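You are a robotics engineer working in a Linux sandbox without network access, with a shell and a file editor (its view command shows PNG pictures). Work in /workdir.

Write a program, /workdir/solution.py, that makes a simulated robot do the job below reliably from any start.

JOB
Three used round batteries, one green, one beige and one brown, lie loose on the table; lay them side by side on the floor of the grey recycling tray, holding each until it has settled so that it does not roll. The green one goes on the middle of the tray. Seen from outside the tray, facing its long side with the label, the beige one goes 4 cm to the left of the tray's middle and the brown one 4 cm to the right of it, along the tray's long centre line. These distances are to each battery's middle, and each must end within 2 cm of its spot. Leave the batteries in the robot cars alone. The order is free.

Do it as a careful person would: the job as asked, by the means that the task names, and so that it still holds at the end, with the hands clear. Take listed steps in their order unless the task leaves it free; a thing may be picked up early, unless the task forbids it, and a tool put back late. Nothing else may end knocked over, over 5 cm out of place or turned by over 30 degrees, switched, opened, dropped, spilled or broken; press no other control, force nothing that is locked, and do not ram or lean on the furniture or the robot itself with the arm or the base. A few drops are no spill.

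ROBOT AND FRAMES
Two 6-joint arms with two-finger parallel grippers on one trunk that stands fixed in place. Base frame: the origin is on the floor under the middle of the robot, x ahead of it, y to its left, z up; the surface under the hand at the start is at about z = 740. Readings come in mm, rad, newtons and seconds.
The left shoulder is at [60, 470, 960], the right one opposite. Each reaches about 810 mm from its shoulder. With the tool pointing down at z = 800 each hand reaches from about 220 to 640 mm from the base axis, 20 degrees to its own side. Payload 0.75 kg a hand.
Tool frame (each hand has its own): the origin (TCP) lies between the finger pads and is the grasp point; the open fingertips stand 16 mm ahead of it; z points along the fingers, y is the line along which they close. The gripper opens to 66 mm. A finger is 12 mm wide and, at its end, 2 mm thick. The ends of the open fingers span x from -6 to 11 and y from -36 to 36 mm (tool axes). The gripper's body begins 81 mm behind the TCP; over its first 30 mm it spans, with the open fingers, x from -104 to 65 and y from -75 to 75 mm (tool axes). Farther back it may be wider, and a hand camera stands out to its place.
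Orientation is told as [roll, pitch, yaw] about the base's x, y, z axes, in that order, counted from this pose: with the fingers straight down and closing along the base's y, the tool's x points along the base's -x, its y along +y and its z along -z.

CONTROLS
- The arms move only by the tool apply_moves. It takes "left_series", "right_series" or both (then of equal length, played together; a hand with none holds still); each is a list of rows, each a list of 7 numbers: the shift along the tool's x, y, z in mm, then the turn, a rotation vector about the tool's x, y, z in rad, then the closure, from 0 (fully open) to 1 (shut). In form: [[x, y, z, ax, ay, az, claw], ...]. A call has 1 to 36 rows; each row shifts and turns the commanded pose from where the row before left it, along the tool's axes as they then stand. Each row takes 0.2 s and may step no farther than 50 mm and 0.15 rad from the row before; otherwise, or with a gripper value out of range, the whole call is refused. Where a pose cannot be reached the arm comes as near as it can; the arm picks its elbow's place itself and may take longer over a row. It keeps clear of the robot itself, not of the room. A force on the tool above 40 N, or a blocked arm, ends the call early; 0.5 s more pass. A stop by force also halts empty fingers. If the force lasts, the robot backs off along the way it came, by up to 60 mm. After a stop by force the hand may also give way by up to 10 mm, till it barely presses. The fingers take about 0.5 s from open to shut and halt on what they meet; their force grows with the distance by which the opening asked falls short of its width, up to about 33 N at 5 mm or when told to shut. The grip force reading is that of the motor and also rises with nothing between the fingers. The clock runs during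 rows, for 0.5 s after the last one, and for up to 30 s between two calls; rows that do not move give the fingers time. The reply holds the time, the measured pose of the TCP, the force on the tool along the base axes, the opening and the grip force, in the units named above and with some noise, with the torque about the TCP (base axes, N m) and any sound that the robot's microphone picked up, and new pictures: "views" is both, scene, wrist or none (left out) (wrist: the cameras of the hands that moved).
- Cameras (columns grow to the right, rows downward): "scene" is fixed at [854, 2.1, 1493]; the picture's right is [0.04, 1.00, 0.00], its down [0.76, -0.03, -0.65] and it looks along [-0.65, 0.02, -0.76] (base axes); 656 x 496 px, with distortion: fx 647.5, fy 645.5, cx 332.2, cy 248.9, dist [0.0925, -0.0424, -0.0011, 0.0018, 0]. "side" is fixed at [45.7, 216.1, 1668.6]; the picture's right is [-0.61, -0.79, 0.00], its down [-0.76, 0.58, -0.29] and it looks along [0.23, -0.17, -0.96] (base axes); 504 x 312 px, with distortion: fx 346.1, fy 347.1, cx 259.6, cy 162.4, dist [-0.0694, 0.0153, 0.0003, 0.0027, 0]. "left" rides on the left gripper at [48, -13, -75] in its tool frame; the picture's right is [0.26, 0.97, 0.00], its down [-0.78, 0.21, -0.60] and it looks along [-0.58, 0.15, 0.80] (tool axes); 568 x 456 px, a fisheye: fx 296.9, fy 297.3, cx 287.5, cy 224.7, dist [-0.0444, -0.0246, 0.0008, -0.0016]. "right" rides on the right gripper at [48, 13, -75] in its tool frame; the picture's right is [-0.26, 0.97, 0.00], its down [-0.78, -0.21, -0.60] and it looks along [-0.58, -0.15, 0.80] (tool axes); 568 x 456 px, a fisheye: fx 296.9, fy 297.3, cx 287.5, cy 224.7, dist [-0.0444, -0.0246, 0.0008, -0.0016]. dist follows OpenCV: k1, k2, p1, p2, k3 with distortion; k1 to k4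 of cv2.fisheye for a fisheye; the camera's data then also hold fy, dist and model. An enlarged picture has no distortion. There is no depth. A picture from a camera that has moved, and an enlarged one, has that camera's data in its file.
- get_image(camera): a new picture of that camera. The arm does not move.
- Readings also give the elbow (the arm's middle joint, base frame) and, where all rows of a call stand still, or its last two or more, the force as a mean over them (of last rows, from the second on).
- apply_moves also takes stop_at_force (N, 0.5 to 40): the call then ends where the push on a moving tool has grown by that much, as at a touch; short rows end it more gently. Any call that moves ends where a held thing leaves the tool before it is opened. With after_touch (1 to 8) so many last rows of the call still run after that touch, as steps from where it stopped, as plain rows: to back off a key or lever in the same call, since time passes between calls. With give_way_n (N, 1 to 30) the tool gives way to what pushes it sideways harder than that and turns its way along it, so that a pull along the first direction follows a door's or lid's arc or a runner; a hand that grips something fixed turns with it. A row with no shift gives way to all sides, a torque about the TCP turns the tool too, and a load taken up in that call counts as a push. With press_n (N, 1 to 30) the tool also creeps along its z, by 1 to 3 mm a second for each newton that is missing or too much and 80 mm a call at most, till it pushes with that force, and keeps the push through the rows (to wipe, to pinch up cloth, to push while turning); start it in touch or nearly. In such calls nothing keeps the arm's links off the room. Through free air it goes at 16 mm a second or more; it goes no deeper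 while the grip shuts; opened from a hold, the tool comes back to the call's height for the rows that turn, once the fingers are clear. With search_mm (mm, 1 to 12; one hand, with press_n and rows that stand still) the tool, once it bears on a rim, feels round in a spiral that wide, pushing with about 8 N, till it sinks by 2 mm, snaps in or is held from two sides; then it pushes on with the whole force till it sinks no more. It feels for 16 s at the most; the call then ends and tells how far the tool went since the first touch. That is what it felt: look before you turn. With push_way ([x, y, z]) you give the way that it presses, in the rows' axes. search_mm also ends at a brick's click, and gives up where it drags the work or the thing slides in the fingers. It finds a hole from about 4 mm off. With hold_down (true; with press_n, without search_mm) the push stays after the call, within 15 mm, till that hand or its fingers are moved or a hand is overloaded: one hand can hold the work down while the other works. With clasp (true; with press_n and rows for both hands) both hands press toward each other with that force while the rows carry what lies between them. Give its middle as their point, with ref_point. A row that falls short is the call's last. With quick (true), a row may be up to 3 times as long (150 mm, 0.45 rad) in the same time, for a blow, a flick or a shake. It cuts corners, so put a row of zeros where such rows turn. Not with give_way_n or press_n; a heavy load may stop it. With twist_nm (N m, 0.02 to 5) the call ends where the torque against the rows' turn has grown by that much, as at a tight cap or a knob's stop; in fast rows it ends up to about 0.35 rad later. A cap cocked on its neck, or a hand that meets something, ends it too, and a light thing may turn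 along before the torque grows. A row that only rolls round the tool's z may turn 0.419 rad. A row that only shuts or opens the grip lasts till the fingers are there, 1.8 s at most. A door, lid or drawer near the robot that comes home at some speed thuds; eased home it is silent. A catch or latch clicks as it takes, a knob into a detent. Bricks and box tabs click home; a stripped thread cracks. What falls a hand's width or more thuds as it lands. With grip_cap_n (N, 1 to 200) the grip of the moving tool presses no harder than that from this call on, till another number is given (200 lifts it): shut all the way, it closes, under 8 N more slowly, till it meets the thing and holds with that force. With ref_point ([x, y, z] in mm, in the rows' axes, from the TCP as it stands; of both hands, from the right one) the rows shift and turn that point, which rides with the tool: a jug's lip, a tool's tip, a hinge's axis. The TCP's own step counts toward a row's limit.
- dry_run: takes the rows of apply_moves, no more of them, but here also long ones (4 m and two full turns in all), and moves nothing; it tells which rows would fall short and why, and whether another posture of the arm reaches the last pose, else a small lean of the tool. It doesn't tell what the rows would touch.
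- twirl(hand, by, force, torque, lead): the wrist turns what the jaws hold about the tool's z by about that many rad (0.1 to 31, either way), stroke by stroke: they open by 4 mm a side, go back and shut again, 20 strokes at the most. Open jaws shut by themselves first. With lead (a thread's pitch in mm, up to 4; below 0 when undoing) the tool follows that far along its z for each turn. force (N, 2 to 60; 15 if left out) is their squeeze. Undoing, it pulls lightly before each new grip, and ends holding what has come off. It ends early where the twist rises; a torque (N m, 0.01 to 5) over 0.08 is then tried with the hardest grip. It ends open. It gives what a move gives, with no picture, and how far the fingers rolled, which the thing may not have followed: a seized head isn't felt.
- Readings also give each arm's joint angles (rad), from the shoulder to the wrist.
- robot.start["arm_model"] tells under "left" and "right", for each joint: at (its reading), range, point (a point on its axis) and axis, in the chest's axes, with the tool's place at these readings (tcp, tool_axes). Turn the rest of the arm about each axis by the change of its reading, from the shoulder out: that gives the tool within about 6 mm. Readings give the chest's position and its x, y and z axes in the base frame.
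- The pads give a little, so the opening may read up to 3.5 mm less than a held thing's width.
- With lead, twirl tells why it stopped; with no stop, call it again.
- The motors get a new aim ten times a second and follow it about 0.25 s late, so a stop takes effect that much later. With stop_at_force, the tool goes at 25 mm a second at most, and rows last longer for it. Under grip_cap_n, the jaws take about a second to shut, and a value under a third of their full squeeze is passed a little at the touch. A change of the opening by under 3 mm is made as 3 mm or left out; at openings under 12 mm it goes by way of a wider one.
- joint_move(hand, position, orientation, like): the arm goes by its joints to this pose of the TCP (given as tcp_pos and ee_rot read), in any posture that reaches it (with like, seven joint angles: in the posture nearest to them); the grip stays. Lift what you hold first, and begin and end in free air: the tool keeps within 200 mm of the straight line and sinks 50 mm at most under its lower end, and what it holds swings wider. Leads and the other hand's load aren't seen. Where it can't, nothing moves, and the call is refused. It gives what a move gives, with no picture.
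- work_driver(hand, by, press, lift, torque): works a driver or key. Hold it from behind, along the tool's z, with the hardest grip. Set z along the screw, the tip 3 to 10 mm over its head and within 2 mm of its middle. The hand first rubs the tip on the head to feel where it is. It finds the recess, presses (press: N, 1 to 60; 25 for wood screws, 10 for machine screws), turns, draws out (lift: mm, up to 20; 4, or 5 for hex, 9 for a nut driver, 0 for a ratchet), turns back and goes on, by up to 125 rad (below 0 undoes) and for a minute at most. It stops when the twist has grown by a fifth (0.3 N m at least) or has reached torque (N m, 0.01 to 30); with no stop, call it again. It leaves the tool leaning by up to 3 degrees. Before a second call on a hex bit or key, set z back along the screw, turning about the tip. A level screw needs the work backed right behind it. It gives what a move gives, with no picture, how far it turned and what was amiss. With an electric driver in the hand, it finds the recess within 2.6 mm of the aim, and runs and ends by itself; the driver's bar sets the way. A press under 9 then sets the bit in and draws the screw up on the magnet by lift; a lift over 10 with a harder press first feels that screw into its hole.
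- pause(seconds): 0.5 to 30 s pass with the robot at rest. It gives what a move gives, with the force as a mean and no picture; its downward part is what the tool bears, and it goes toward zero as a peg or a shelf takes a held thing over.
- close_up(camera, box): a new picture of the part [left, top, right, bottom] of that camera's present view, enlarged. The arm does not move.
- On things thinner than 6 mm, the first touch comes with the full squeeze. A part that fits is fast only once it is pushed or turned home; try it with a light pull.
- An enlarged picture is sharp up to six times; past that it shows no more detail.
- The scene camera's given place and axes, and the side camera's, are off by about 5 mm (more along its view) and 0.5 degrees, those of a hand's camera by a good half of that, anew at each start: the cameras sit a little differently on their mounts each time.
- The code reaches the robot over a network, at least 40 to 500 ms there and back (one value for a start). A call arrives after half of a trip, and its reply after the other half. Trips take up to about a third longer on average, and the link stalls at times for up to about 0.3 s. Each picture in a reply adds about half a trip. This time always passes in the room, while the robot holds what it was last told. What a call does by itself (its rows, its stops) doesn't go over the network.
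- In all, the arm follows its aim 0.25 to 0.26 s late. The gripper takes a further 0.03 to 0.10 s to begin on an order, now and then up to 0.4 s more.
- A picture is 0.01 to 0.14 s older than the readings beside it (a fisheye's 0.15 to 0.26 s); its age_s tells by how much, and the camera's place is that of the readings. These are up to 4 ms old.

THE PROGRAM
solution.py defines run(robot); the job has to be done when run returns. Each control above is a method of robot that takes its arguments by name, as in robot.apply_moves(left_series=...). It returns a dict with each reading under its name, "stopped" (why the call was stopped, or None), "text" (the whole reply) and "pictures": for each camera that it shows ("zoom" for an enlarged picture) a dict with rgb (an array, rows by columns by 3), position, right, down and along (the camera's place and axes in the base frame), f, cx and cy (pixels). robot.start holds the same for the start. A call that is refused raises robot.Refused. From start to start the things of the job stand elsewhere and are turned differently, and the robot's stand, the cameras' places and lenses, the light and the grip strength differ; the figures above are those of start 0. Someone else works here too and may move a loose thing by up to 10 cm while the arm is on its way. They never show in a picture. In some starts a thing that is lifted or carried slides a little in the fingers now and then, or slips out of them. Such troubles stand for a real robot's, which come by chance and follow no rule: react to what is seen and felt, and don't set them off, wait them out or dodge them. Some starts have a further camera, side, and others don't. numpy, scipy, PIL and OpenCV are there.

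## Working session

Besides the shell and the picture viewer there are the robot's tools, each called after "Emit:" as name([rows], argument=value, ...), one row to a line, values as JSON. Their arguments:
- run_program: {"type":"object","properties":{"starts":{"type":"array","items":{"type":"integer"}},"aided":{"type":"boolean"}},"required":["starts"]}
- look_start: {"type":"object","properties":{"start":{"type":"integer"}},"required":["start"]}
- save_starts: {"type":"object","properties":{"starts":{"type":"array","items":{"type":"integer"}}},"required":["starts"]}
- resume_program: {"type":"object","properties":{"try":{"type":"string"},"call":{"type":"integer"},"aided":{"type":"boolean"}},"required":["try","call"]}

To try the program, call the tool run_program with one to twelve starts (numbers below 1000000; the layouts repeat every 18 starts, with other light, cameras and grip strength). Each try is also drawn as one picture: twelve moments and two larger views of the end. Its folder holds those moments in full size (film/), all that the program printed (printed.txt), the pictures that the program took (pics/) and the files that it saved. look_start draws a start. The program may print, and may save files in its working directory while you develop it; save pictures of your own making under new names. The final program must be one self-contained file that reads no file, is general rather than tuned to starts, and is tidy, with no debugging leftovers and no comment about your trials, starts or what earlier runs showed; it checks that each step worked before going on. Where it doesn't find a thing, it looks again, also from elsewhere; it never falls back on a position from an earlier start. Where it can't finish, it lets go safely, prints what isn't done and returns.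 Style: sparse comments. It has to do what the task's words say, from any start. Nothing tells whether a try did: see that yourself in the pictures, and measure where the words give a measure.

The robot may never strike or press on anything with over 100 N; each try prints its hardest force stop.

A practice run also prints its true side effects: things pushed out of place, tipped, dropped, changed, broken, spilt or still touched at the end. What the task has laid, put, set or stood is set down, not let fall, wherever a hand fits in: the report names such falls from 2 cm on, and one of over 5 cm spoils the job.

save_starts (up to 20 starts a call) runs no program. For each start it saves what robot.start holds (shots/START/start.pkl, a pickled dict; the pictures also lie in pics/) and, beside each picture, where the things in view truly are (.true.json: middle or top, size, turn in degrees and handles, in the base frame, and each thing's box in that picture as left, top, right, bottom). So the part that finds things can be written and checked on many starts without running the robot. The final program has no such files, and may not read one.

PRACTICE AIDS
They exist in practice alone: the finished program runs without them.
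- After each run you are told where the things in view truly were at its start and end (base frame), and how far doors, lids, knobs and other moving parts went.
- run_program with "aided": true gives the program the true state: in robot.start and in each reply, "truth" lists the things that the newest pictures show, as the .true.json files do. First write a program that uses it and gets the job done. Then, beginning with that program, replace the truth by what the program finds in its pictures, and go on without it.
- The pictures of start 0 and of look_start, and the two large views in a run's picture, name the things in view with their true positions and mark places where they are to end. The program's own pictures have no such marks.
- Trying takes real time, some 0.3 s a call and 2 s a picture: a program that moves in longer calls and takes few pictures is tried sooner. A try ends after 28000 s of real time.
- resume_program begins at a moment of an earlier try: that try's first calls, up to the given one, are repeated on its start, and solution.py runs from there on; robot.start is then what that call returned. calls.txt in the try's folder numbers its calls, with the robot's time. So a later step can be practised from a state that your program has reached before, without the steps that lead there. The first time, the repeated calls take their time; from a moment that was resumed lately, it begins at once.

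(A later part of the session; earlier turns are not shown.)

```bash
cd /workdir; cat src/vision.py
```

```text
# ---------------------------------------------------------------- pictures

# Hue (degrees), hue tolerance, and least and greatest saturation of each sleeve against the table.
SLEEVES = {"green": (-145, 30, 0.2, 2.0), "brown": (-36, 19, 0.1, 0.62), "beige": (-86, 26, 0.065, 0.34)}
# Cross-sections of a finger: tool z, least and greatest x, thickness.
FINGER = [(17, -6, 6, 3), (-35, -14, 17, 18), (-35, -14, 20, 26), (-68, -14, 26, 34)]


def grid(x_range, y_range, z, pitch):
    x, y = np.meshgrid(np.arange(*x_range, pitch), np.arange(*y_range, pitch), indexing="ij")
    return np.dstack([x, y, np.full_like(x, z)]).astype(float)


def blur(image, sigma):
    return cv2.GaussianBlur(image.astype(np.float32), (0, 0), sigma)


def disc(radius):
    return cv2.getStructuringElement(cv2.MORPH_ELLIPSE, (2 * radius + 1,) * 2)


class View:
    """A picture with its camera; `arm` is given for a hand's camera."""

    def __init__(self, picture, arm=None):
        self.lens, self.arm = picture, arm
        self.origin = np.array(picture["position"], float)
        self.axes = np.array([picture[key] for key in ("right", "down", "along")], float)
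        self.pivot = self.origin
        self.rgb = blur(picture["rgb"], 0.7)
        self.clear = np.ones(self.rgb.shape[:2], np.float32)
        if arm is not None:
            self.hide_fingers(arm)
            self.origin, self.pivot = self.origin - arm.sag * UP, arm.place - arm.sag * UP
        colours, clear = self.sample(grid(*WORK_AREA, TABLE, 6))
        colours = colours[clear] if clear.sum() > 50 else self.rgb.reshape(-1, 3)
        bright = colours[:, 1] >= 0.75 * np.percentile(colours[:, 1], 90)
        self.white = np.maximum(np.median(colours[bright], axis=0), 20)
        unclipped = bright & (colours.max(axis=1) < 250)
        if unclipped.sum() > 30:
            self.white = self.white[1] * np.median((colours[unclipped] + 1) / (colours[unclipped, 1:2] + 1), axis=0)

    def hide_fingers(self, arm):
        hidden = np.zeros(self.clear.shape, np.uint8)
        for side, part in itertools.product((1, -1), (FINGER[:2], FINGER[2:])):
            corners = [[x, side * (arm.gap / 2 + y), z - GRASP_AHEAD]
                       for z, back, front, thick in part for x in (back, front) for y in (0, thick)]
            pixels = self.project(arm.place + np.array(corners) @ arm.axes.T)[0]
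            cv2.fillConvexPoly(hidden, cv2.convexHull(pixels.astype(np.int32)), 1)
        dark = self.rgb.max(axis=2) < 0.45 * np.percentile(self.rgb.max(axis=2), 90)
        hidden = cv2.erode(hidden, disc(14)) | (cv2.dilate(hidden, disc(14)) & dark)
        self.clear = 1 - cv2.dilate(hidden, disc(2)).astype(np.float32)

    def corrected(self, error):
        """This view with its camera leant about the base's x and y and raised."""
        view, spin = copy.copy(self), turn([*error[:2], 0])
        view.origin = self.pivot + spin @ (self.origin - self.pivot) + error[2] * UP
        view.axes = self.axes @ spin.T
        return view

    def project(self, points):
        x, y, z = np.moveaxis((points - self.origin) @ self.axes.T, -1, 0)
        k = np.r_[self.lens["dist"], 0] if self.lens.get("dist") is not None else np.zeros(5)
        radius = np.hypot(x, y) + 1e-9
        angle = np.arctan2(radius, z)
        if self.lens.get("model") == "fisheye":
            scale = angle * np.polyval([k[3], k[2], k[1], k[0], 1], angle ** 2) / radius
            x, y, ahead = x * scale, y * scale, angle < 1.03
        else:
            x, y, ahead = x / np.maximum(z, 1), y / np.maximum(z, 1), angle < 0.85
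            r2 = x * x + y * y
            scale = np.polyval([k[4], k[1], k[0], 1], r2)
            x, y = (x * scale + 2 * k[2] * x * y + k[3] * (r2 + 2 * x * x),
                    y * scale + 2 * k[3] * x * y + k[2] * (r2 + 2 * y * y))
        pixels = [self.lens["f"] * x + self.lens["cx"], self.lens.get("fy", self.lens["f"]) * y + self.lens["cy"]]
        return np.clip(np.stack(pixels, -1), -5000, 5000).astype(np.float32), ahead

    def sample(self, points):
        """Colours at a 2-D array of points, and which of them the camera can see."""
        pixels, ahead = self.project(points)
        clear = cv2.remap(self.clear, pixels, None, cv2.INTER_LINEAR) > 0.99
        return cv2.remap(self.rgb, pixels, None, cv2.INTER_LINEAR, borderMode=cv2.BORDER_REPLICATE), clear & ahead

    def tones(self, points, sigma=1.0):
        """Brightness and colour (red and blue against green) relative to the table's."""
        colours, clear = self.sample(points)
        logs = blur(np.log(colours / self.white + 0.03), sigma)
        return np.exp(logs[..., 1]) - 0.03, logs[..., 0] - logs[..., 1], logs[..., 2] - logs[..., 1], clear

    def grain(self, place):
        """Millimetres to a pixel at this place."""
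        return norm(place - self.origin) / self.lens["f"]

    def cells(self):
        """The matches for a loose battery of each colour."""
        points = grid(*WORK_AREA, CELL_HEIGHT, 1)
        light, red, blue, clear = self.tones(points, 1.2)
        saturation, hue = np.hypot(red, blue), np.degrees(np.arctan2(blue, red))
        plain = (saturation < 0.1) & (light > 0.3)
        found = {name: [] for name in SLEEVES}
        for name, (own_hue, spread, least, most) in SLEEVES.items():
            lit = light > 0.45 if name == "beige" else light > 0.09
            mask = (abs(wrap(hue - own_hue, 360)) < spread) & (saturation > least) & lit & clear
            mask = cv2.morphologyEx(mask.astype(np.uint8), cv2.MORPH_CLOSE, disc(3))
            count, labels, boxes, _ = cv2.connectedComponentsWithStats(cv2.morphologyEx(mask, cv2.MORPH_OPEN, disc(1)))
            for label in range(1, count):
                left, top, wide, high, area = boxes[label]
                if not 200 < area < 2200 or min(top, left, len(mask) - top - high, len(mask.T) - left - wide) < 15:
                    continue
                box = np.s_[top - 15:top + high + 15, left - 15:left + wide + 15]
                blob = (labels[box] == label).astype(np.uint8)
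                if np.median(saturation[box][blob > 0]) > most:
                    continue
                # Print leaves notches in a sleeve's colour.
                cv2.fillConvexPoly(blob, cv2.convexHull(cv2.findNonZero(blob)), 1)
                ring = (cv2.dilate(blob, disc(12)) > cv2.dilate(blob, disc(5))) & clear[box]
                edge = cv2.dilate(blob, disc(3)) > blob
                cell = self.measure_cell(points[box][blob > 0])
                alone = np.clip((plain[box][ring].sum() / max(ring.sum(), 1) - 0.2) / 0.6, 0, 1)
                score = cell.score * alone * clear[box][edge].mean() ** 2 * min(area / blob.sum() / 0.7, 1) ** 2
                if self.arm is not None:
                    score *= np.clip((320 - norm((cell.place - self.pivot)[:2])) / 120, 0, 1)
                if score > 0.3:
                    found[name].append(cell._replace(score=score))
        return found

    def measure_cell(self, points):
        place = points.mean(axis=0)
        spread, ways = np.linalg.eigh(np.cov(points[:, :2].T))
        width, length = np.sqrt(12 * spread)
        heading = np.arctan2(ways[1, 1], ways[0, 1])
        sight = self.origin - place
        along, across = sight[:2] @ turn(UP * heading)[:2, :2] / sight[2]
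        # From aslant the far end's arc bulges out and the sleeve looks wider.
        bulge = 0.8 * CELL_RADIUS * along
        place = place + bulge / 2 * unit(heading)
        misfit = np.log([length / (CELL_LENGTH + abs(bulge)), width / (2 * CELL_RADIUS * np.hypot(1, across))])
        slack = 1 + 0.2 * self.grain(place) + 0.003 * norm(sight[:2]) * (self.arm is not None)
        doubt = np.diag([0.13, 0.23]) ** 2 * slack ** 2 + (12 / sight[2]) ** 2
        filled = min(len(points) / (0.92 * width * length), 1)
        return Thing(place, heading, np.exp(-0.5 * misfit @ np.linalg.solve(doubt, misfit)) * filled ** 3)

    def tray(self, guess=None, anywhere=True):
        """The grey tray; its heading is the one nearest the guess, up to half a turn."""
        starts = []
        if guess is not None:
            starts += [guess] + [Thing(guess.place + 40 * unit(guess.heading + way), guess.heading)
                                 for way in np.arange(4) * np.pi / 2]
        if anywhere:
            starts += [Thing(place, way) for place in self.grey_patches() for way in np.arange(4) * np.pi / 4]
        rough = sorted((self.fit_tray(start, stages=(7,)) for start in starts), key=lambda fit: -fit.score)
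        tray = max((self.fit_tray(fit) for fit in rough[:3]), key=lambda fit: fit.score, default=None)
        if tray is None or tray.score < 0.58:
            return None
        near = 0 if guess is None else guess.heading
        return tray._replace(heading=near + wrap(tray.heading - near, np.pi))

    def grey_patches(self):
        """Places that are grey and have table on two opposite sides."""
        points = grid(*WORK_AREA, TABLE + TRAY_HEIGHT / 2, 4)
        light, red, blue, clear = self.tones(points, 0.5)
        neutral = clear & (np.hypot(red + 0.02, blue - 0.02) < 0.07)
        grey, table = blur(neutral & (light > 0.33) & (light < 0.76), 8), blur(neutral & (light > 0.76), 6)
        shifts = [24 * unit(angle)[:2] for angle in np.arange(6) * np.pi / 6]
        flanked = np.mean([shift(table, way, order=0) * shift(table, -way, order=0) for way in shifts], axis=0)
        match = grey ** 2 * (flanked + 0.05 * blur(table, 22))
        for _ in range(3):
            at = np.unravel_index(match.argmax(), match.shape)
            if match[at] > 0.002:
                yield np.r_[points[at][:2], TABLE]
            match[norm(points - points[at], axis=2) < 70] = 0

    def draw_tray(self, rays, fit, soft):
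        """The brightness that a tray would give these rays, and how far it covers them."""
        view = self.corrected(fit[3:6])
        frame = turn(UP * fit[2])
        origin, sights = (view.origin - [*fit[:2], TABLE]) @ frame, rays @ view.axes @ frame
        slopes = sights[..., :2] / np.minimum(sights[..., 2:], -1e-3)

        def outside(height):
            past = abs(origin[:2] + slopes * (height - origin[2])) - [TRAY_LENGTH / 2 - 9, TRAY_WIDTH / 2 - 9]
            x, y = past[..., 0], past[..., 1]
            return np.hypot(np.maximum(x, 0), np.maximum(y, 0)) + np.minimum(np.maximum(x, y), 0) - 8

        def paint(below, distance, shade):
            return below + (shade - below) * (0.5 - 0.5 * np.tanh(distance / soft))

        rim, base, floor = outside(TRAY_HEIGHT), outside(0), outside(2) + 2
        body = np.minimum(np.minimum(rim, base), outside(TRAY_HEIGHT / 2))
        light = paint(paint(1 - 0.52 * np.exp(-np.maximum(base, 0) / 12), body, 0.39), rim, 0.55)
        inner = paint(0.32, floor, 0.63 - 0.22 * np.exp(np.minimum(floor, 0) / 10))
        return paint(light, rim + 2, inner), body

    def fit_tray(self, guess, stages=(7, 3, 1.5)):
        """Fit the tray's place and heading together with the camera's error and the light."""
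        doubt = np.array([0.001, 0.001, 2, 0.3] if self.arm is None else [0.05, 0.05, 4, 0.3])
        fit = np.r_[guess.place[:2], guess.heading, 0, 0, 0, 0]
        nudges = np.diag([0.3, 0.3, 0.003, 0.001, 0.001, 0.3, 0.01])
        for pitch in stages:
            view = self.corrected(fit[3:6])
            points = grid((-110, 111), (-90, 91), TRAY_HEIGHT / 2, pitch) @ turn(UP * fit[2]).T + [*fit[:2], TABLE]
            light, red, blue, clear = view.tones(points, 0.6)
            usable = clear & (np.hypot(red + 0.015, blue - 0.015) < 0.085) & (light > 0.17)
            rays = (points - view.origin) @ view.axes.T
            soft = np.hypot(0.8 * pitch, self.grain(guess.place))

            def misses(fit, sharpen=0.7 if pitch < 2 else 0.0):
                drawn = np.minimum(self.draw_tray(rays, fit, soft)[0] * np.exp(fit[6]), 255 / self.white[1])
                miss = usable * (drawn - light) / 0.08
                # Edges count for more than soft shadows.
                return miss[usable] - sharpen * blur(miss, 4)[usable] / blur(usable, 4)[usable]

            for _ in range(8):
                miss = misses(fit)
                slopes = np.array([(misses(fit + nudge) - miss) / nudge.sum() for nudge in nudges])
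                weighted = slopes / (1 + miss ** 2 / pitch) ** 2 * (pitch / 12) ** 2
                prior = np.r_[1e-3, 1e-3, 1, doubt ** -2]
                step = np.linalg.solve(weighted @ slopes.T + np.diag(prior), weighted @ miss + prior * np.r_[0, 0, 0, fit[3:]])
                fit = fit - step * min(1.3, 2 * pitch / (norm(step[:2]) + 1e-9))
        body = self.draw_tray(rays, fit, soft)[1]
        match = np.zeros(light.shape)
        match[usable] = np.exp(-0.5 * (misses(fit, 0) / 1.3) ** 2)
        tray, border = clear & (body < 0), clear & (body > 0) & (body < 20)
        shown = min(tray.sum() / (body < 0).sum() / 0.45, 1) if tray.any() else 0
        inside = match[tray].sum() / max((tray & usable).sum(), 0.75 * tray.sum(), 1)
        score = shown * inside * min(match[border].sum() / (border.sum() + 1) / 0.6, 1)
        return Thing(np.r_[fit[:2], TABLE], fit[2], score * np.exp(-np.maximum(abs(fit[3:] / doubt) - 3, 0).sum()), fit[3:6])

    def wall(self, tray, side):
        """How much brighter a long wall's middle is than its ends, and how many pixels high it shows."""
        view, along, out = self.corrected(tray.error), unit(tray.heading), unit(tray.heading + side * np.pi / 2)
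        middle = tray.place + out * TRAY_WIDTH / 2 + UP * TRAY_HEIGHT / 2
        sight = (view.origin - middle) / norm(view.origin - middle)
        height = TRAY_HEIGHT * sight @ out
        across = np.cross(sight, along) / norm(np.cross(sight, along))
        rows, columns = np.mgrid[-5:5.1:0.5, -50:51]
        light, red, blue, clear = view.tones(middle + rows[..., None] * across + columns[..., None] * along, 1.5)
        parts = np.s_[:, :19], np.s_[:, 30:71], np.s_[:, -19:]
        usable = clear & (np.hypot(red, blue) < 0.12) & (light > 0.15)
        shown = np.min([usable[part].mean(axis=1) for part in parts], axis=0) > 0.4
        if height < 2 or shown.mean() < 0.6:
            return 0.0, 0.0
        left, centre, right = (np.average(light[part][shown], 1, usable[part][shown]) for part in parts)
        return (centre / np.maximum(left, right)).max() - 1, height / self.grain(middle)

    def label_vote(self, tray):
        """Up to 1 where the label is to the right of the tray's heading, down to -1 where it is to the left."""
        vote = 0.0
        for side in (1, -1):
            contrast, pixels = self.wall(tray, side)
            vote -= side * np.clip((contrast - 0.14) / 0.1, -1, 1) * np.clip((pixels - 3) / 6, 0, 1)
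        return vote

    def bare(self, points, pitch):
        """Where a grid of points shows bare table."""
        light, red, blue, clear = self.tones(points, 1.5 / pitch)
        around = cv2.morphologyEx(light * clear, cv2.MORPH_CLOSE, disc(int(40 / pitch)))
        return clear & (light > np.maximum(0.8 * around, 0.68)) & (np.hypot(red, blue) < 0.07)
```

```bash
cd /workdir; cat src/job.py; cat src/debug.py
```

```text
# ---------------------------------------------------------------- the job

def agree(one, other, distance=45.0, angle=0.4):
    return norm((one.place - other.place)[:2]) < distance and abs(wrap(one.heading - other.heading, np.pi)) < angle


def offset(thing, places):
    """How far places lie from a thing's middle, along it and across it."""
    return ((places - thing.place) @ turn(UP * thing.heading))[..., :2]


def spot(tray, name):
    return Thing(np.r_[(tray.place + SPOTS[name] * unit(tray.heading))[:2], CELL_HEIGHT], tray.heading + np.pi / 2)


def turned(thing, angle):
    return thing._replace(heading=thing.heading + angle)


def handle(cell, grip):
    return Thing(cell.place + grip.shift, cell.heading + grip.skew)


def plan_move(arm, name, cell, grip, goal, margin=0.0, stay=False):
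    """Both ends share their pitch, so that the battery is level at either."""
    ends = arm.holds(handle(cell, grip), margin, stay), arm.holds(goal, margin)
    costs = ends[0][0] + ends[1][0] + grip.cost
    pitch = costs.argmin()
    pick, put = (hand_axes(headings[pitch], PITCHES[pitch], rolls[pitch]) for _, headings, rolls in ends)
    return Plan(costs[pitch], arm, name, grip, pitch, pick, put, None)


class Job:
    def __init__(self, robot):
        self.robot = robot
        self.arms = {side: Arm(robot, side) for side in ("left", "right")}
        self.cameras = [camera for camera in robot.start["pictures"] if camera not in self.arms]
        self.known = {}
        self.stale = {name: [] for name in NAMES}
        self.laid = set()
        self.label_read = False
        self.origin = None
        self.misses = []
        self.searches = 0
        self.overview = []

    # -------- looking

    def look(self, camera):
        return View(self.robot.get_image(camera=camera)["pictures"][camera], self.arms.get(camera))

    def forget(self, name):
        self.known.pop(name, None)
        self.laid.discard(name)
        if name == "tray":
            self.laid.clear()
            self.label_read = False

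    def take_in(self, views, names):
        """Take over new sightings of things that are unknown or no longer where they were."""
        for name in names:
            old = self.known.get(name)
            seen = [view.tray(old) for view in views] if name == "tray" else sum((view.cells[name] for view in views), [])
            seen = [thing for thing in seen if thing]
            if old and any(agree(old, thing) for thing in seen):
                continue
            seen = [thing for thing in seen if not any(agree(thing, stale) for stale in self.stale[name])]
            if seen:
                self.forget(name)
                self.known[name] = max(seen, key=lambda thing: thing.score)
                self.stale[name].append(self.known[name])

    def survey(self):
        self.overview = [self.look(camera) for camera in self.cameras]
        self.take_in(self.overview, NAMES)

    def search(self):
        """Sweep the table with the hands' cameras till something that is missing turns up."""
        missing = [name for name in NAMES if name not in self.known]
        for distance, angle in ((470, 0.95), (450, 0.4), (300, 0.7), (330, 0.0)):
            for arm in self.arms.values():
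                way = -arm.sign * angle
                arm.move(arm.shoulder * [1, 1, 0] + distance * unit(way) + (TABLE + 160) * UP, hand_axes(way))
                self.take_in([self.look(camera) for camera in (arm.side, *self.cameras)], missing)
                arm.park()
                if any(name in self.known for name in missing):
                    return
        self.searches += 1
        for name in missing:
            self.stale[name].clear()

    def sight_tray(self, view):
        """Follow the tray in a close view."""
        tray = view.tray(self.known["tray"], anywhere=False)
        if tray:
            if not agree(tray, self.known["tray"]):
                self.forget("tray")
            self.known["tray"] = tray
        return tray

    def label_poses(self):
        """Poses from which a hand's camera faces a long wall, the best for each wall first."""
        tray, options = self.known["tray"], {1: [], -1: []}
        for arm, side, pitch, skew in itertools.product(self.arms.values(), options, (0.3, 0.15, 0), (0, 0.35, -0.35)):
            out = tray.heading + side * np.pi / 2
            pose = tray.place + (90 - 75 * pitch) * unit(out) + 68 * UP, hand_axes(out + np.pi + skew, -pitch)
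            if arm.stretch(*pose) < REACH - 10 and abs(arm.wrist_turn(*pose)) < 2.7:
                options[side].append((abs(skew) - 4 * pitch + arm.stretch(*pose) / 1000, arm, pose))
        ranked = [(cost + 2 * rank, arm, pose) for poses in options.values()
                  for rank, (cost, arm, pose) in enumerate(sorted(poses, key=lambda option: option[0]))]
        ranked.sort(key=lambda option: option[0])
        return itertools.islice(((arm, pose) for _, arm, pose in ranked if arm.can_follow([pose])), 4)

    def read_label(self):
        """Turn the tray's heading so that it points to the right for someone facing the label."""
        old = self.known["tray"]
        trays = [(view, view.tray(old)) for view in self.overview]
        vote = sum(view.label_vote(tray) for view, tray in trays if tray and agree(tray, old))
        for arm, pose in self.label_poses() if abs(vote) < 0.8 else ():
            arm.move(*pose)
            view = self.look(arm.side)
            arm.park()
            tray = view.tray(old, anywhere=False)
            if tray and not agree(tray, old, 70, 0.6):
                self.known["tray"] = tray
                raise Setback("the tray is not where it was seen")
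            vote += view.label_vote(tray) if tray else 0
            if abs(vote) >= 0.8:
                break
        if abs(vote) < 0.4:
            self.forget("tray")
            raise Setback("the tray's label could not be made out")
        self.known["tray"] = turned(old, np.pi * (vote < 0))
        self.label_read = True

    def glance(self, arm):
        """The batteries near the hand; over the tray, also note which of them are on their spots."""
        view, tray = self.look(arm.side), None
        if norm((arm.place - self.known["tray"].place)[:2]) < 110 and arm.place[2] > CELL_HEIGHT + CARRY + 10:
            tray = self.sight_tray(view)
        found = (view.corrected(tray.error) if tray else view).cells
        cells = {name: max(seen, key=lambda cell: cell.score) for name, seen in found.items() if seen}
        for name, cell in cells.items():
            if tray and self.label_read and norm(offset(tray, cell.place)) < 90:
                self.known[name] = cell
                self.laid.discard(name)
                if agree(cell, spot(tray, name), TOLERANCE):
                    self.laid.add(name)
        return cells

    def watch(self, arm, name):
        """A battery as the hand's camera shows it once it lies still, or None."""
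        last = self.glance(arm).get(name)
        for _ in range(8):
            self.robot.pause(seconds=0.6)
            cell = self.glance(arm).get(name)
            if not cell and not last:
                return None
            if cell and last and agree(cell, last, 1.2, 0.06):
                self.known[name] = cell
                return cell
            last = cell
        self.laid.discard(name)
        raise Setback(f"the {name} battery does not lie still")

    # -------- planning

    def blocked(self, name):
        goal = spot(self.known["tray"], name)
        others = [self.known[other] for other in SPOTS if other != name and other in self.known]
        return any((abs(offset(goal, cell.place + end * unit(cell.heading))) < [34, 22]).all()
                   for cell in others for end in (-22, -11, 0, 11, 22))

    def finger_room(self, name, grip):
        """How far the space between the open fingers' backs keeps from the tray's walls and the other batteries."""
        cell, tray, half = self.known[name], self.known["tray"], grip.opening / 2 + 6
        place, heading = handle(cell, grip)[:2]
        points = place + np.array([[x, y, 0] for x in (-7, 7) for y in np.linspace(-half, half, 15)]) @ turn(UP * heading).T

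        def outside(thing, length, width, places=points):
            return (abs(offset(thing, places)) - [length / 2, width / 2]).max(axis=-1)

        walls = tray, TRAY_LENGTH - 3, TRAY_WIDTH - 3
        others = [self.known[other] for other in SPOTS if other != name and other in self.known]
        return np.min([outside(*walls) * np.sign(outside(*walls, cell.place)) - 1.5]
                      + [outside(other, CELL_LENGTH, 2 * CELL_RADIUS) for other in others])

    def grip_for(self, name, skew=0.0):
        """The grip with this skew that has most room and has failed least on the battery where it lies."""
        cell, grips = self.known[name], []
        missed = [grip for where, grip in self.misses if grip.skew == skew and agree(where, cell, 20)]
        for cost, along, across, opening in GRIPS[skew]:
            grip = Grip(cost, skew, turn(UP * cell.heading) @ [along, across, 0], opening)
            cost += sum(10 if norm(grip.shift - other.shift) < 2.5 else 4 for other in missed)
            grips.append(grip._replace(cost=cost + (max(5 - self.finger_room(name, grip), 0) / 2) ** 2))
        return min(grips, key=lambda grip: grip.cost)

    def plan_relay(self, name, onward):
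        """A move to free table; with `onward`, to where an arm can take the battery on to its spot."""
        cell, tray, pitch = self.known[name], self.known["tray"], 3
        points = grid(*WORK_AREA, TABLE, pitch)
        own = (abs(offset(cell, points)) < [38, 24]).all(axis=2)
        clear_of_tray = (abs(offset(tray, points)) > [TRAY_LENGTH / 2, TRAY_WIDTH / 2]).any(axis=2)
        free = [np.pad((view.bare(points, pitch) | own) & clear_of_tray, 1).astype(np.uint8) for view in self.overview]
        room = pitch * np.max([cv2.distanceTransform(mask, cv2.DIST_L2, 5)[1:-1, 1:-1] for mask in free], axis=0)
        grips = {skew: self.grip_for(name, skew) for skew in GRIPS}
        sources = [(arm, skew, arm.holds(handle(cell, grip), 5)[0] + grip.cost)
                   for arm in self.arms.values() for skew, grip in grips.items()]
        goals = [(arm, arm.holds(spot(tray, name), 8)[0]) for arm in self.arms.values()]
        options = defaultdict(list)
        for index in 4 * np.argwhere(room[::4, ::4] > 32):
            place = np.r_[points[tuple(index)][:2], CELL_HEIGHT]
            if onward and max(norm(place - arm.shoulder) for arm in self.arms.values()) > REACH + 130:
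                continue
            for heading in np.arange(6) * np.pi / 6:
                ends = index + np.outer([1, -1], unit(heading)[:2]) * CELL_LENGTH / 2 / pitch
                spare = min(room[tuple(index)] - 20, map_coordinates(room, ends.T, order=1).min() - CELL_RADIUS)
                if spare < 12:
                    continue
                here = {arm: arm.strains(place, heading, 10).min(axis=(1, 2)) for arm in self.arms.values()}
                cost = (max(36 - spare, 0) / 8) ** 2 + norm(place - cell.place) / 200 + 4
                cost += min((here[arm] + costs).min() for arm, costs in goals) if onward else 0
                for arm, skew, costs in sources:
                    options[arm, skew].append((cost + (here[arm] + costs).min(), Thing(place, heading)))
        for (arm, skew), relays in options.items():
            cost, relay = min(relays, key=lambda option: option[0])
            yield plan_move(arm, name, cell, grips[skew], relay)._replace(cost=cost, relay=relay)

    def choose(self):
        """The easiest move that brings a battery nearer its spot, or None."""
        todo = [name for name in SPOTS if name in self.known and name not in self.laid]
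        ready = [name for name in todo if not self.blocked(name)]
        plans = [plan_move(arm, name, self.known[name], self.grip_for(name), spot(self.known["tray"], name), 8)
                 for name in ready for arm in self.arms.values()]
        if min((plan.cost for plan in plans), default=np.inf) > 6:
            inside = [name for name in todo if norm(offset(self.known["tray"], self.known[name].place)) < 80]
            plans += [plan for name in ready or inside for plan in self.plan_relay(name, bool(ready))]
        for plan in sorted(plans, key=lambda plan: plan.cost):
            if np.isfinite(plan.cost):
                start, end, arm = self.known[plan.name].place + plan.grip.shift, self.goal(plan).place, plan.arm
                if arm.can_follow([arm.above(start, plan.pick, HOVER), (start - 8 * UP, plan.pick),
                                   (start + CARRY * UP, plan.pick), (end + CARRY * UP, plan.put), (end - 4 * UP, plan.put)]):
                    return plan
        return None

    def goal(self, plan):
        return plan.relay or spot(self.known["tray"], plan.name)

    # -------- handling

    def line_up(self, plan):
        """Bring the open fingers over the battery by the hand's camera; None if it is already on its spot."""
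        arm, name, height = plan.arm, plan.name, HOVER
        for _ in range(9):
            aim, grip = self.known[name], plan.grip
            arm.move(*arm.above(aim.place + grip.shift, plan.pick, height), step=30 if height > LOW else 15)
            cell = self.watch(arm, name)
            if name in self.laid:
                return None
            if not cell:
                if height == HIGH:
                    self.forget(name)
                    raise Setback(f"the {name} battery is not where it was seen")
                height = HOVER if height == LOW else HIGH
                arm.rise(CARRY)
                arm.opening = FULL_OPENING
                continue
            if height > LOW:
                grip = self.grip_for(name, grip.skew)
            elif agree(cell, aim, 6, 0.08) and (abs(offset(cell, arm.place - grip.shift)) < [5, 2.5]).all():
                return plan
            cramped = grip.cost > plan.grip.cost + 5
            plan = plan_move(arm, name, cell, grip, self.goal(plan), stay=True)._replace(relay=plan.relay)
            if cramped or not np.isfinite(plan.cost):
                raise Setback(f"the {name} battery needs another approach")
            if agree(cell, aim, 25, 0.3) and norm(turn_vector(plan.pick @ arm.axes.T)) < 0.4 and height < HIGH:
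                height, arm.opening = LOW, grip.opening
            else:
                height = HOVER
                arm.rise(HOVER)
        raise Setback(f"the hand could not be lined up with the {name} battery")

    def straddle(self, arm, name, grip):
        """Bring the fingertips down on both sides of the battery."""
        cell = self.known[name]
        for _ in range(3):
            arm.move(*arm.above(cell.place + grip.shift, arm.aim[1], NEAR), step=8)
            arm.feel_down()
            arm.ease_off()
            arm.note_surface()
            seen = self.glance(arm).get(name, cell)
            if arm.sag > 19 or not agree(seen, cell, 25, 0.25):
                break
            cell = self.known[name] = seen
            if (abs(offset(cell, arm.place)) < [10 + norm(grip.shift), 6.5]).all():
                return cell
            arm.move(arm.place + LOW * UP, step=8)
        raise Setback(f"the fingers did not come down on both sides of the {name} battery")

    def pick(self, plan):
        """Lift the battery, and tell how far its middle lies from the fingers along the tool's x."""
        arm, name, grip = plan.arm, plan.name, plan.grip
        self.misses.append((self.known[name], grip))
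        cell = self.straddle(arm, name, grip)
        self.origin = name, cell, arm.place - arm.sag * UP, arm.aim[1]
        arm.grip(0, 5)
        for _ in range(3):
            if arm.gap > 2 * CELL_RADIUS + 2:
                arm.move(arm.place + 1.5 * UP)
        if not 2 * CELL_RADIUS - 4 < arm.gap < (CELL_LENGTH if grip.skew else 2 * CELL_RADIUS) + 2:
            arm.grip(grip.opening)
            raise Setback(f"the fingers did not close on the {name} battery")
        self.misses.pop()
        del self.known[name]
        self.stale[name] = [other for view in self.overview for other in view.cells[name] if not agree(other, cell, angle=np.pi)]
        inset = (cell.place - arm.place) @ level(arm.axes[:, 0])
        arm.move(arm.place + CARRY * UP, step=10)
        return inset

    def carry(self, plan, inset):
        """Bring the battery over its goal, following the tray by the hand's camera."""
        arm, height = plan.arm, CARRY
        for attempt in range(6):
            goal = self.goal(plan)
            costs, headings, rolls = arm.holds(goal, stay=attempt > 0)
            if not np.isfinite(costs[plan.pitch]):
                raise Setback(f"the {plan.name} battery's spot needs another grip")
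            axes = hand_axes(headings[plan.pitch], PITCHES[plan.pitch], rolls[plan.pitch])
            aside = inset * level(axes[:, 0])
            arm.move(*arm.within_reach(goal.place - aside + (height + arm.sag) * UP, axes), step=24)
            if not arm.holding():
                raise Setback(f"the {plan.name} battery slipped out")
            if plan.relay:
                return goal.place - aside, axes
            if not self.sight_tray(self.look(arm.side)):
                self.take_in([self.look(camera) for camera in self.cameras], ["tray"])
                height = min(height + 15, HOVER + 10)
            elif agree(self.goal(plan), goal, 6, 0.06):
                return self.goal(plan).place - aside, axes
        raise Setback("the tray could not be made out from above")

    def set_down(self, arm, place, axes, highest=14.0):
        arm.move(*arm.above(place, axes, NEAR + 3), step=8)
        arm.feel_down()
        if arm.place[2] > CELL_HEIGHT + max(arm.sag, 0) + highest:
            raise Setback("something is under the battery")
        self.robot.pause(seconds=1.0)
        arm.ease_off()
        # The fingers stay close on both sides till the battery has come to rest.
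        width = arm.gap
        arm.grip(width + 6, 8)
        arm.grip(width + 13, 4)
        arm.move(arm.place - 20 * axes[:, 2], step=5)
        arm.rise(CARRY + 5)
        arm.opening = FULL_OPENING

    def transfer(self, plan):
        plan = self.line_up(plan)
        if plan:
            place, axes = self.carry(plan, self.pick(plan))
            self.set_down(plan.arm, place, axes)
            self.known[plan.name] = self.goal(plan)
            plan.arm.move(*plan.arm.above(place, axes, HOVER + 15))
            self.watch(plan.arm, plan.name)

    def clear_hands(self, highest=14.0):
        """Put back what a hand still holds and take both hands out of the way."""
        for arm in self.arms.values():
            if not arm.in_step:
                if "tray" in self.known and norm(arm.place - self.known["tray"].place) < 150:
                    self.laid.clear()
                if arm.place[2] < CELL_HEIGHT + LOW:
                    arm.play([(arm.place + LOW * share * UP, arm.axes) for share in (0.3, 0.6, 1, 1)])
                arm.synchronise()
            if arm.holding():
                name, cell, place, axes = self.origin
                arm.rise(CARRY)
                arm.move(place + (CARRY + arm.sag) * UP, axes, step=24)
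                self.set_down(arm, place, axes, highest)
                self.known[name] = cell
            arm.park()

    def advance(self):
        """One round of looking and acting. False when there is nothing more to do."""
        self.clear_hands()
        self.survey()
        if len(self.laid) == len(SPOTS):
            return False
        if len(self.known) < len(NAMES) and self.searches < 2:
            self.search()
            return True
        if "tray" not in self.known:
            return False
        if not self.label_read:
            self.read_label()
        plan = self.choose()
        if plan:
            self.transfer(plan)
            return True
        out_of_reach = [name for name in SPOTS if name in self.known and name not in self.laid]
        for name in out_of_reach:
            self.forget(name)
        return bool(out_of_reach)


def run(robot):
    job = Job(robot)
    job.take_in([View(robot.start["pictures"][camera]) for camera in job.cameras], NAMES)
    for _ in range(30):
        try:
            if not job.advance():
                break
        except (Setback, robot.Refused) as setback:
            print(f"Setback: {setback}")
    for _ in range(2):
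        try:
            job.clear_hands(highest=np.inf)
            break
        except (Setback, robot.Refused) as setback:
            print(f"Setback: {setback}")
    undone = [name for name in SPOTS if name not in job.laid]
    print(f"Not done: not seen on its spot in the tray: {', '.join(undone)}." if undone else "All three batteries are laid.")


import pickle as _pk, types as _ty
np.set_printoptions(precision=1, suppress=True, linewidth=200)
_LOG = []; _S = {'t': 0, 'truth': None}
_F = open('debug.txt', 'w'); _print = print
def _p(*a): _print(f"[{_S['t']:.0f}]", *a, file=_F, flush=True)
def print(*a): _print(*a); _p('PRINT', *a)
def _th(t): return None if t is None else f"{t.place[:2]} {np.degrees(t.heading):.0f}d s{t.score:.2f}"
def _wrap(cls, name, before=None, after=None):
    f = getattr(cls, name)
    def g(self, *a, **k):
        if before: before(self, *a, **k)
        r = f(self, *a, **k)
        if after: after(self, r, *a, **k)
        return r
    setattr(cls, name, g)
def _read(self, reply):
    _S['t'] = reply.get('t', 0)
    [_p('  TEXT', l) for l in reply['text'].split('\n') if any(w in l for w in ('short', 'sound', 'heard', 'thud', 'left the', 'stopped'))]
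    _S.setdefault('tr', []).append('%.1f/%.0f' % (reply[self.side + '_tcp_pos'][2] % 100, reply.get(self.side + '_mean force', reply[self.side + '_force'])[2]))
_wrap(Arm, 'read', _read)
def _look(self, camera):
    r = self.robot.get_image(camera=camera); a = self.arms.get(camera); _S['truth'] = r.get('truth')
    _LOG.append((f"{_S['t']:.0f}", camera, r['pictures'][camera], r.get('truth'), {s: (a.place, a.axes, a.gap, a.sag) for s, a in self.arms.items()}))
    return View(r['pictures'][camera], a)
Job.look = _look
_wrap(Job, 'survey', None, lambda s, r: _p('survey', {n: _th(t) for n, t in s.known.items()}, s.laid))
_wrap(Job, 'search', lambda s: _p('SEARCH'))
_wrap(Job, 'forget', lambda s, n: n in s.known and _p('FORGET', n, _th(s.known[n])))
_wrap(View, 'label_vote', None, lambda s, r, t: _p('vote', s.arm and s.arm.side, f'{r:.2f}', np.round([s.wall(t, 1), s.wall(t, -1)], 2).tolist(), _th(t)))
def _ang(R): return np.degrees(split_axes(R)[0][:2]), round(np.degrees(split_axes(R)[1]))
_wrap(Job, 'choose', None, lambda s, r: _p('PLAN', r and (r.name, r.arm.side, round(float(r.cost), 1), round(np.degrees(PITCHES[r.pitch])), *_ang(r.pick), *_ang(r.put), _th(r.relay), round(r.grip.skew, 2), r.grip.shift[:2], r.grip.opening, round(float(r.grip.cost), 1))))
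_wrap(Job, 'pick', lambda s, p: _p('  GRIP', round(p.grip.skew, 2), p.grip.shift[:2], p.grip.opening, round(float(p.grip.cost), 1), 'room %.1f' % s.finger_room(p.name, p.grip)))
_wrap(Arm, 'can_follow', None, lambda s, r, p: r or _p('CANNOT', s.side, [q[0] for q in p]))
_wrap(Job, 'sight_tray', None, lambda s, r, v: _p(f'  #{len(_LOG)-1} tray', _th(r), r and np.r_[np.degrees(r.error[:2]), r.error[2]]))
def _gl(s, r, arm):
    _p(f'  #{len(_LOG)-1} at', arm.place, 'err', arm.place - arm.aim[0], f'gap {arm.gap:.0f} sag {arm.sag:.1f}', {n: _th(t) + f' off{offset(t, arm.place)}' for n, t in r.items() if norm(t.place - arm.place) < 140}, s.laid or '')
_wrap(Job, 'glance', None, _gl)
_wrap(Arm, 'feel_down', lambda s: _S.update(tr=_S['tr'][-1:]), lambda s, r: _p('  touch', s.place, f'gap {s.gap:.1f}', len(_S['tr']), ' '.join(_S['tr'][-5:])))
_wrap(Arm, 'ease_off', lambda s: _S.update(tr=[]), lambda s, r: _p('  eased', s.place, len(_S['tr']), ' '.join(_S['tr'][-3:])))
_wrap(Arm, 'grip', None, lambda s, r, o, *a: o == 0 and _p('  shut', s.place, f'gap {s.gap:.1f}'))
_run = run
def run(robot):
    if 'arm_model' not in robot.start or 'scene' not in robot.start['pictures']:
        base = _pk.load(open('/workdir/shots/10/start.pkl', 'rb')); r = robot.pause(seconds=0.5)
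        robot.start.update({k: v for k, v in r.items() if k != 'pictures'}); robot.start['arm_model'] = base['arm_model']; robot.start.setdefault('chest position', base['chest position'])
        robot.start['pictures'] = {c: robot.get_image(camera=c)['pictures'][c] for c in base['pictures']}
    try: _run(robot)
    finally:
        for e in _LOG: e[2]['rgb'] = cv2.imencode('.png', e[2]['rgb'])[1]
        _pk.dump(_LOG, open('log.pkl', 'wb'))
```

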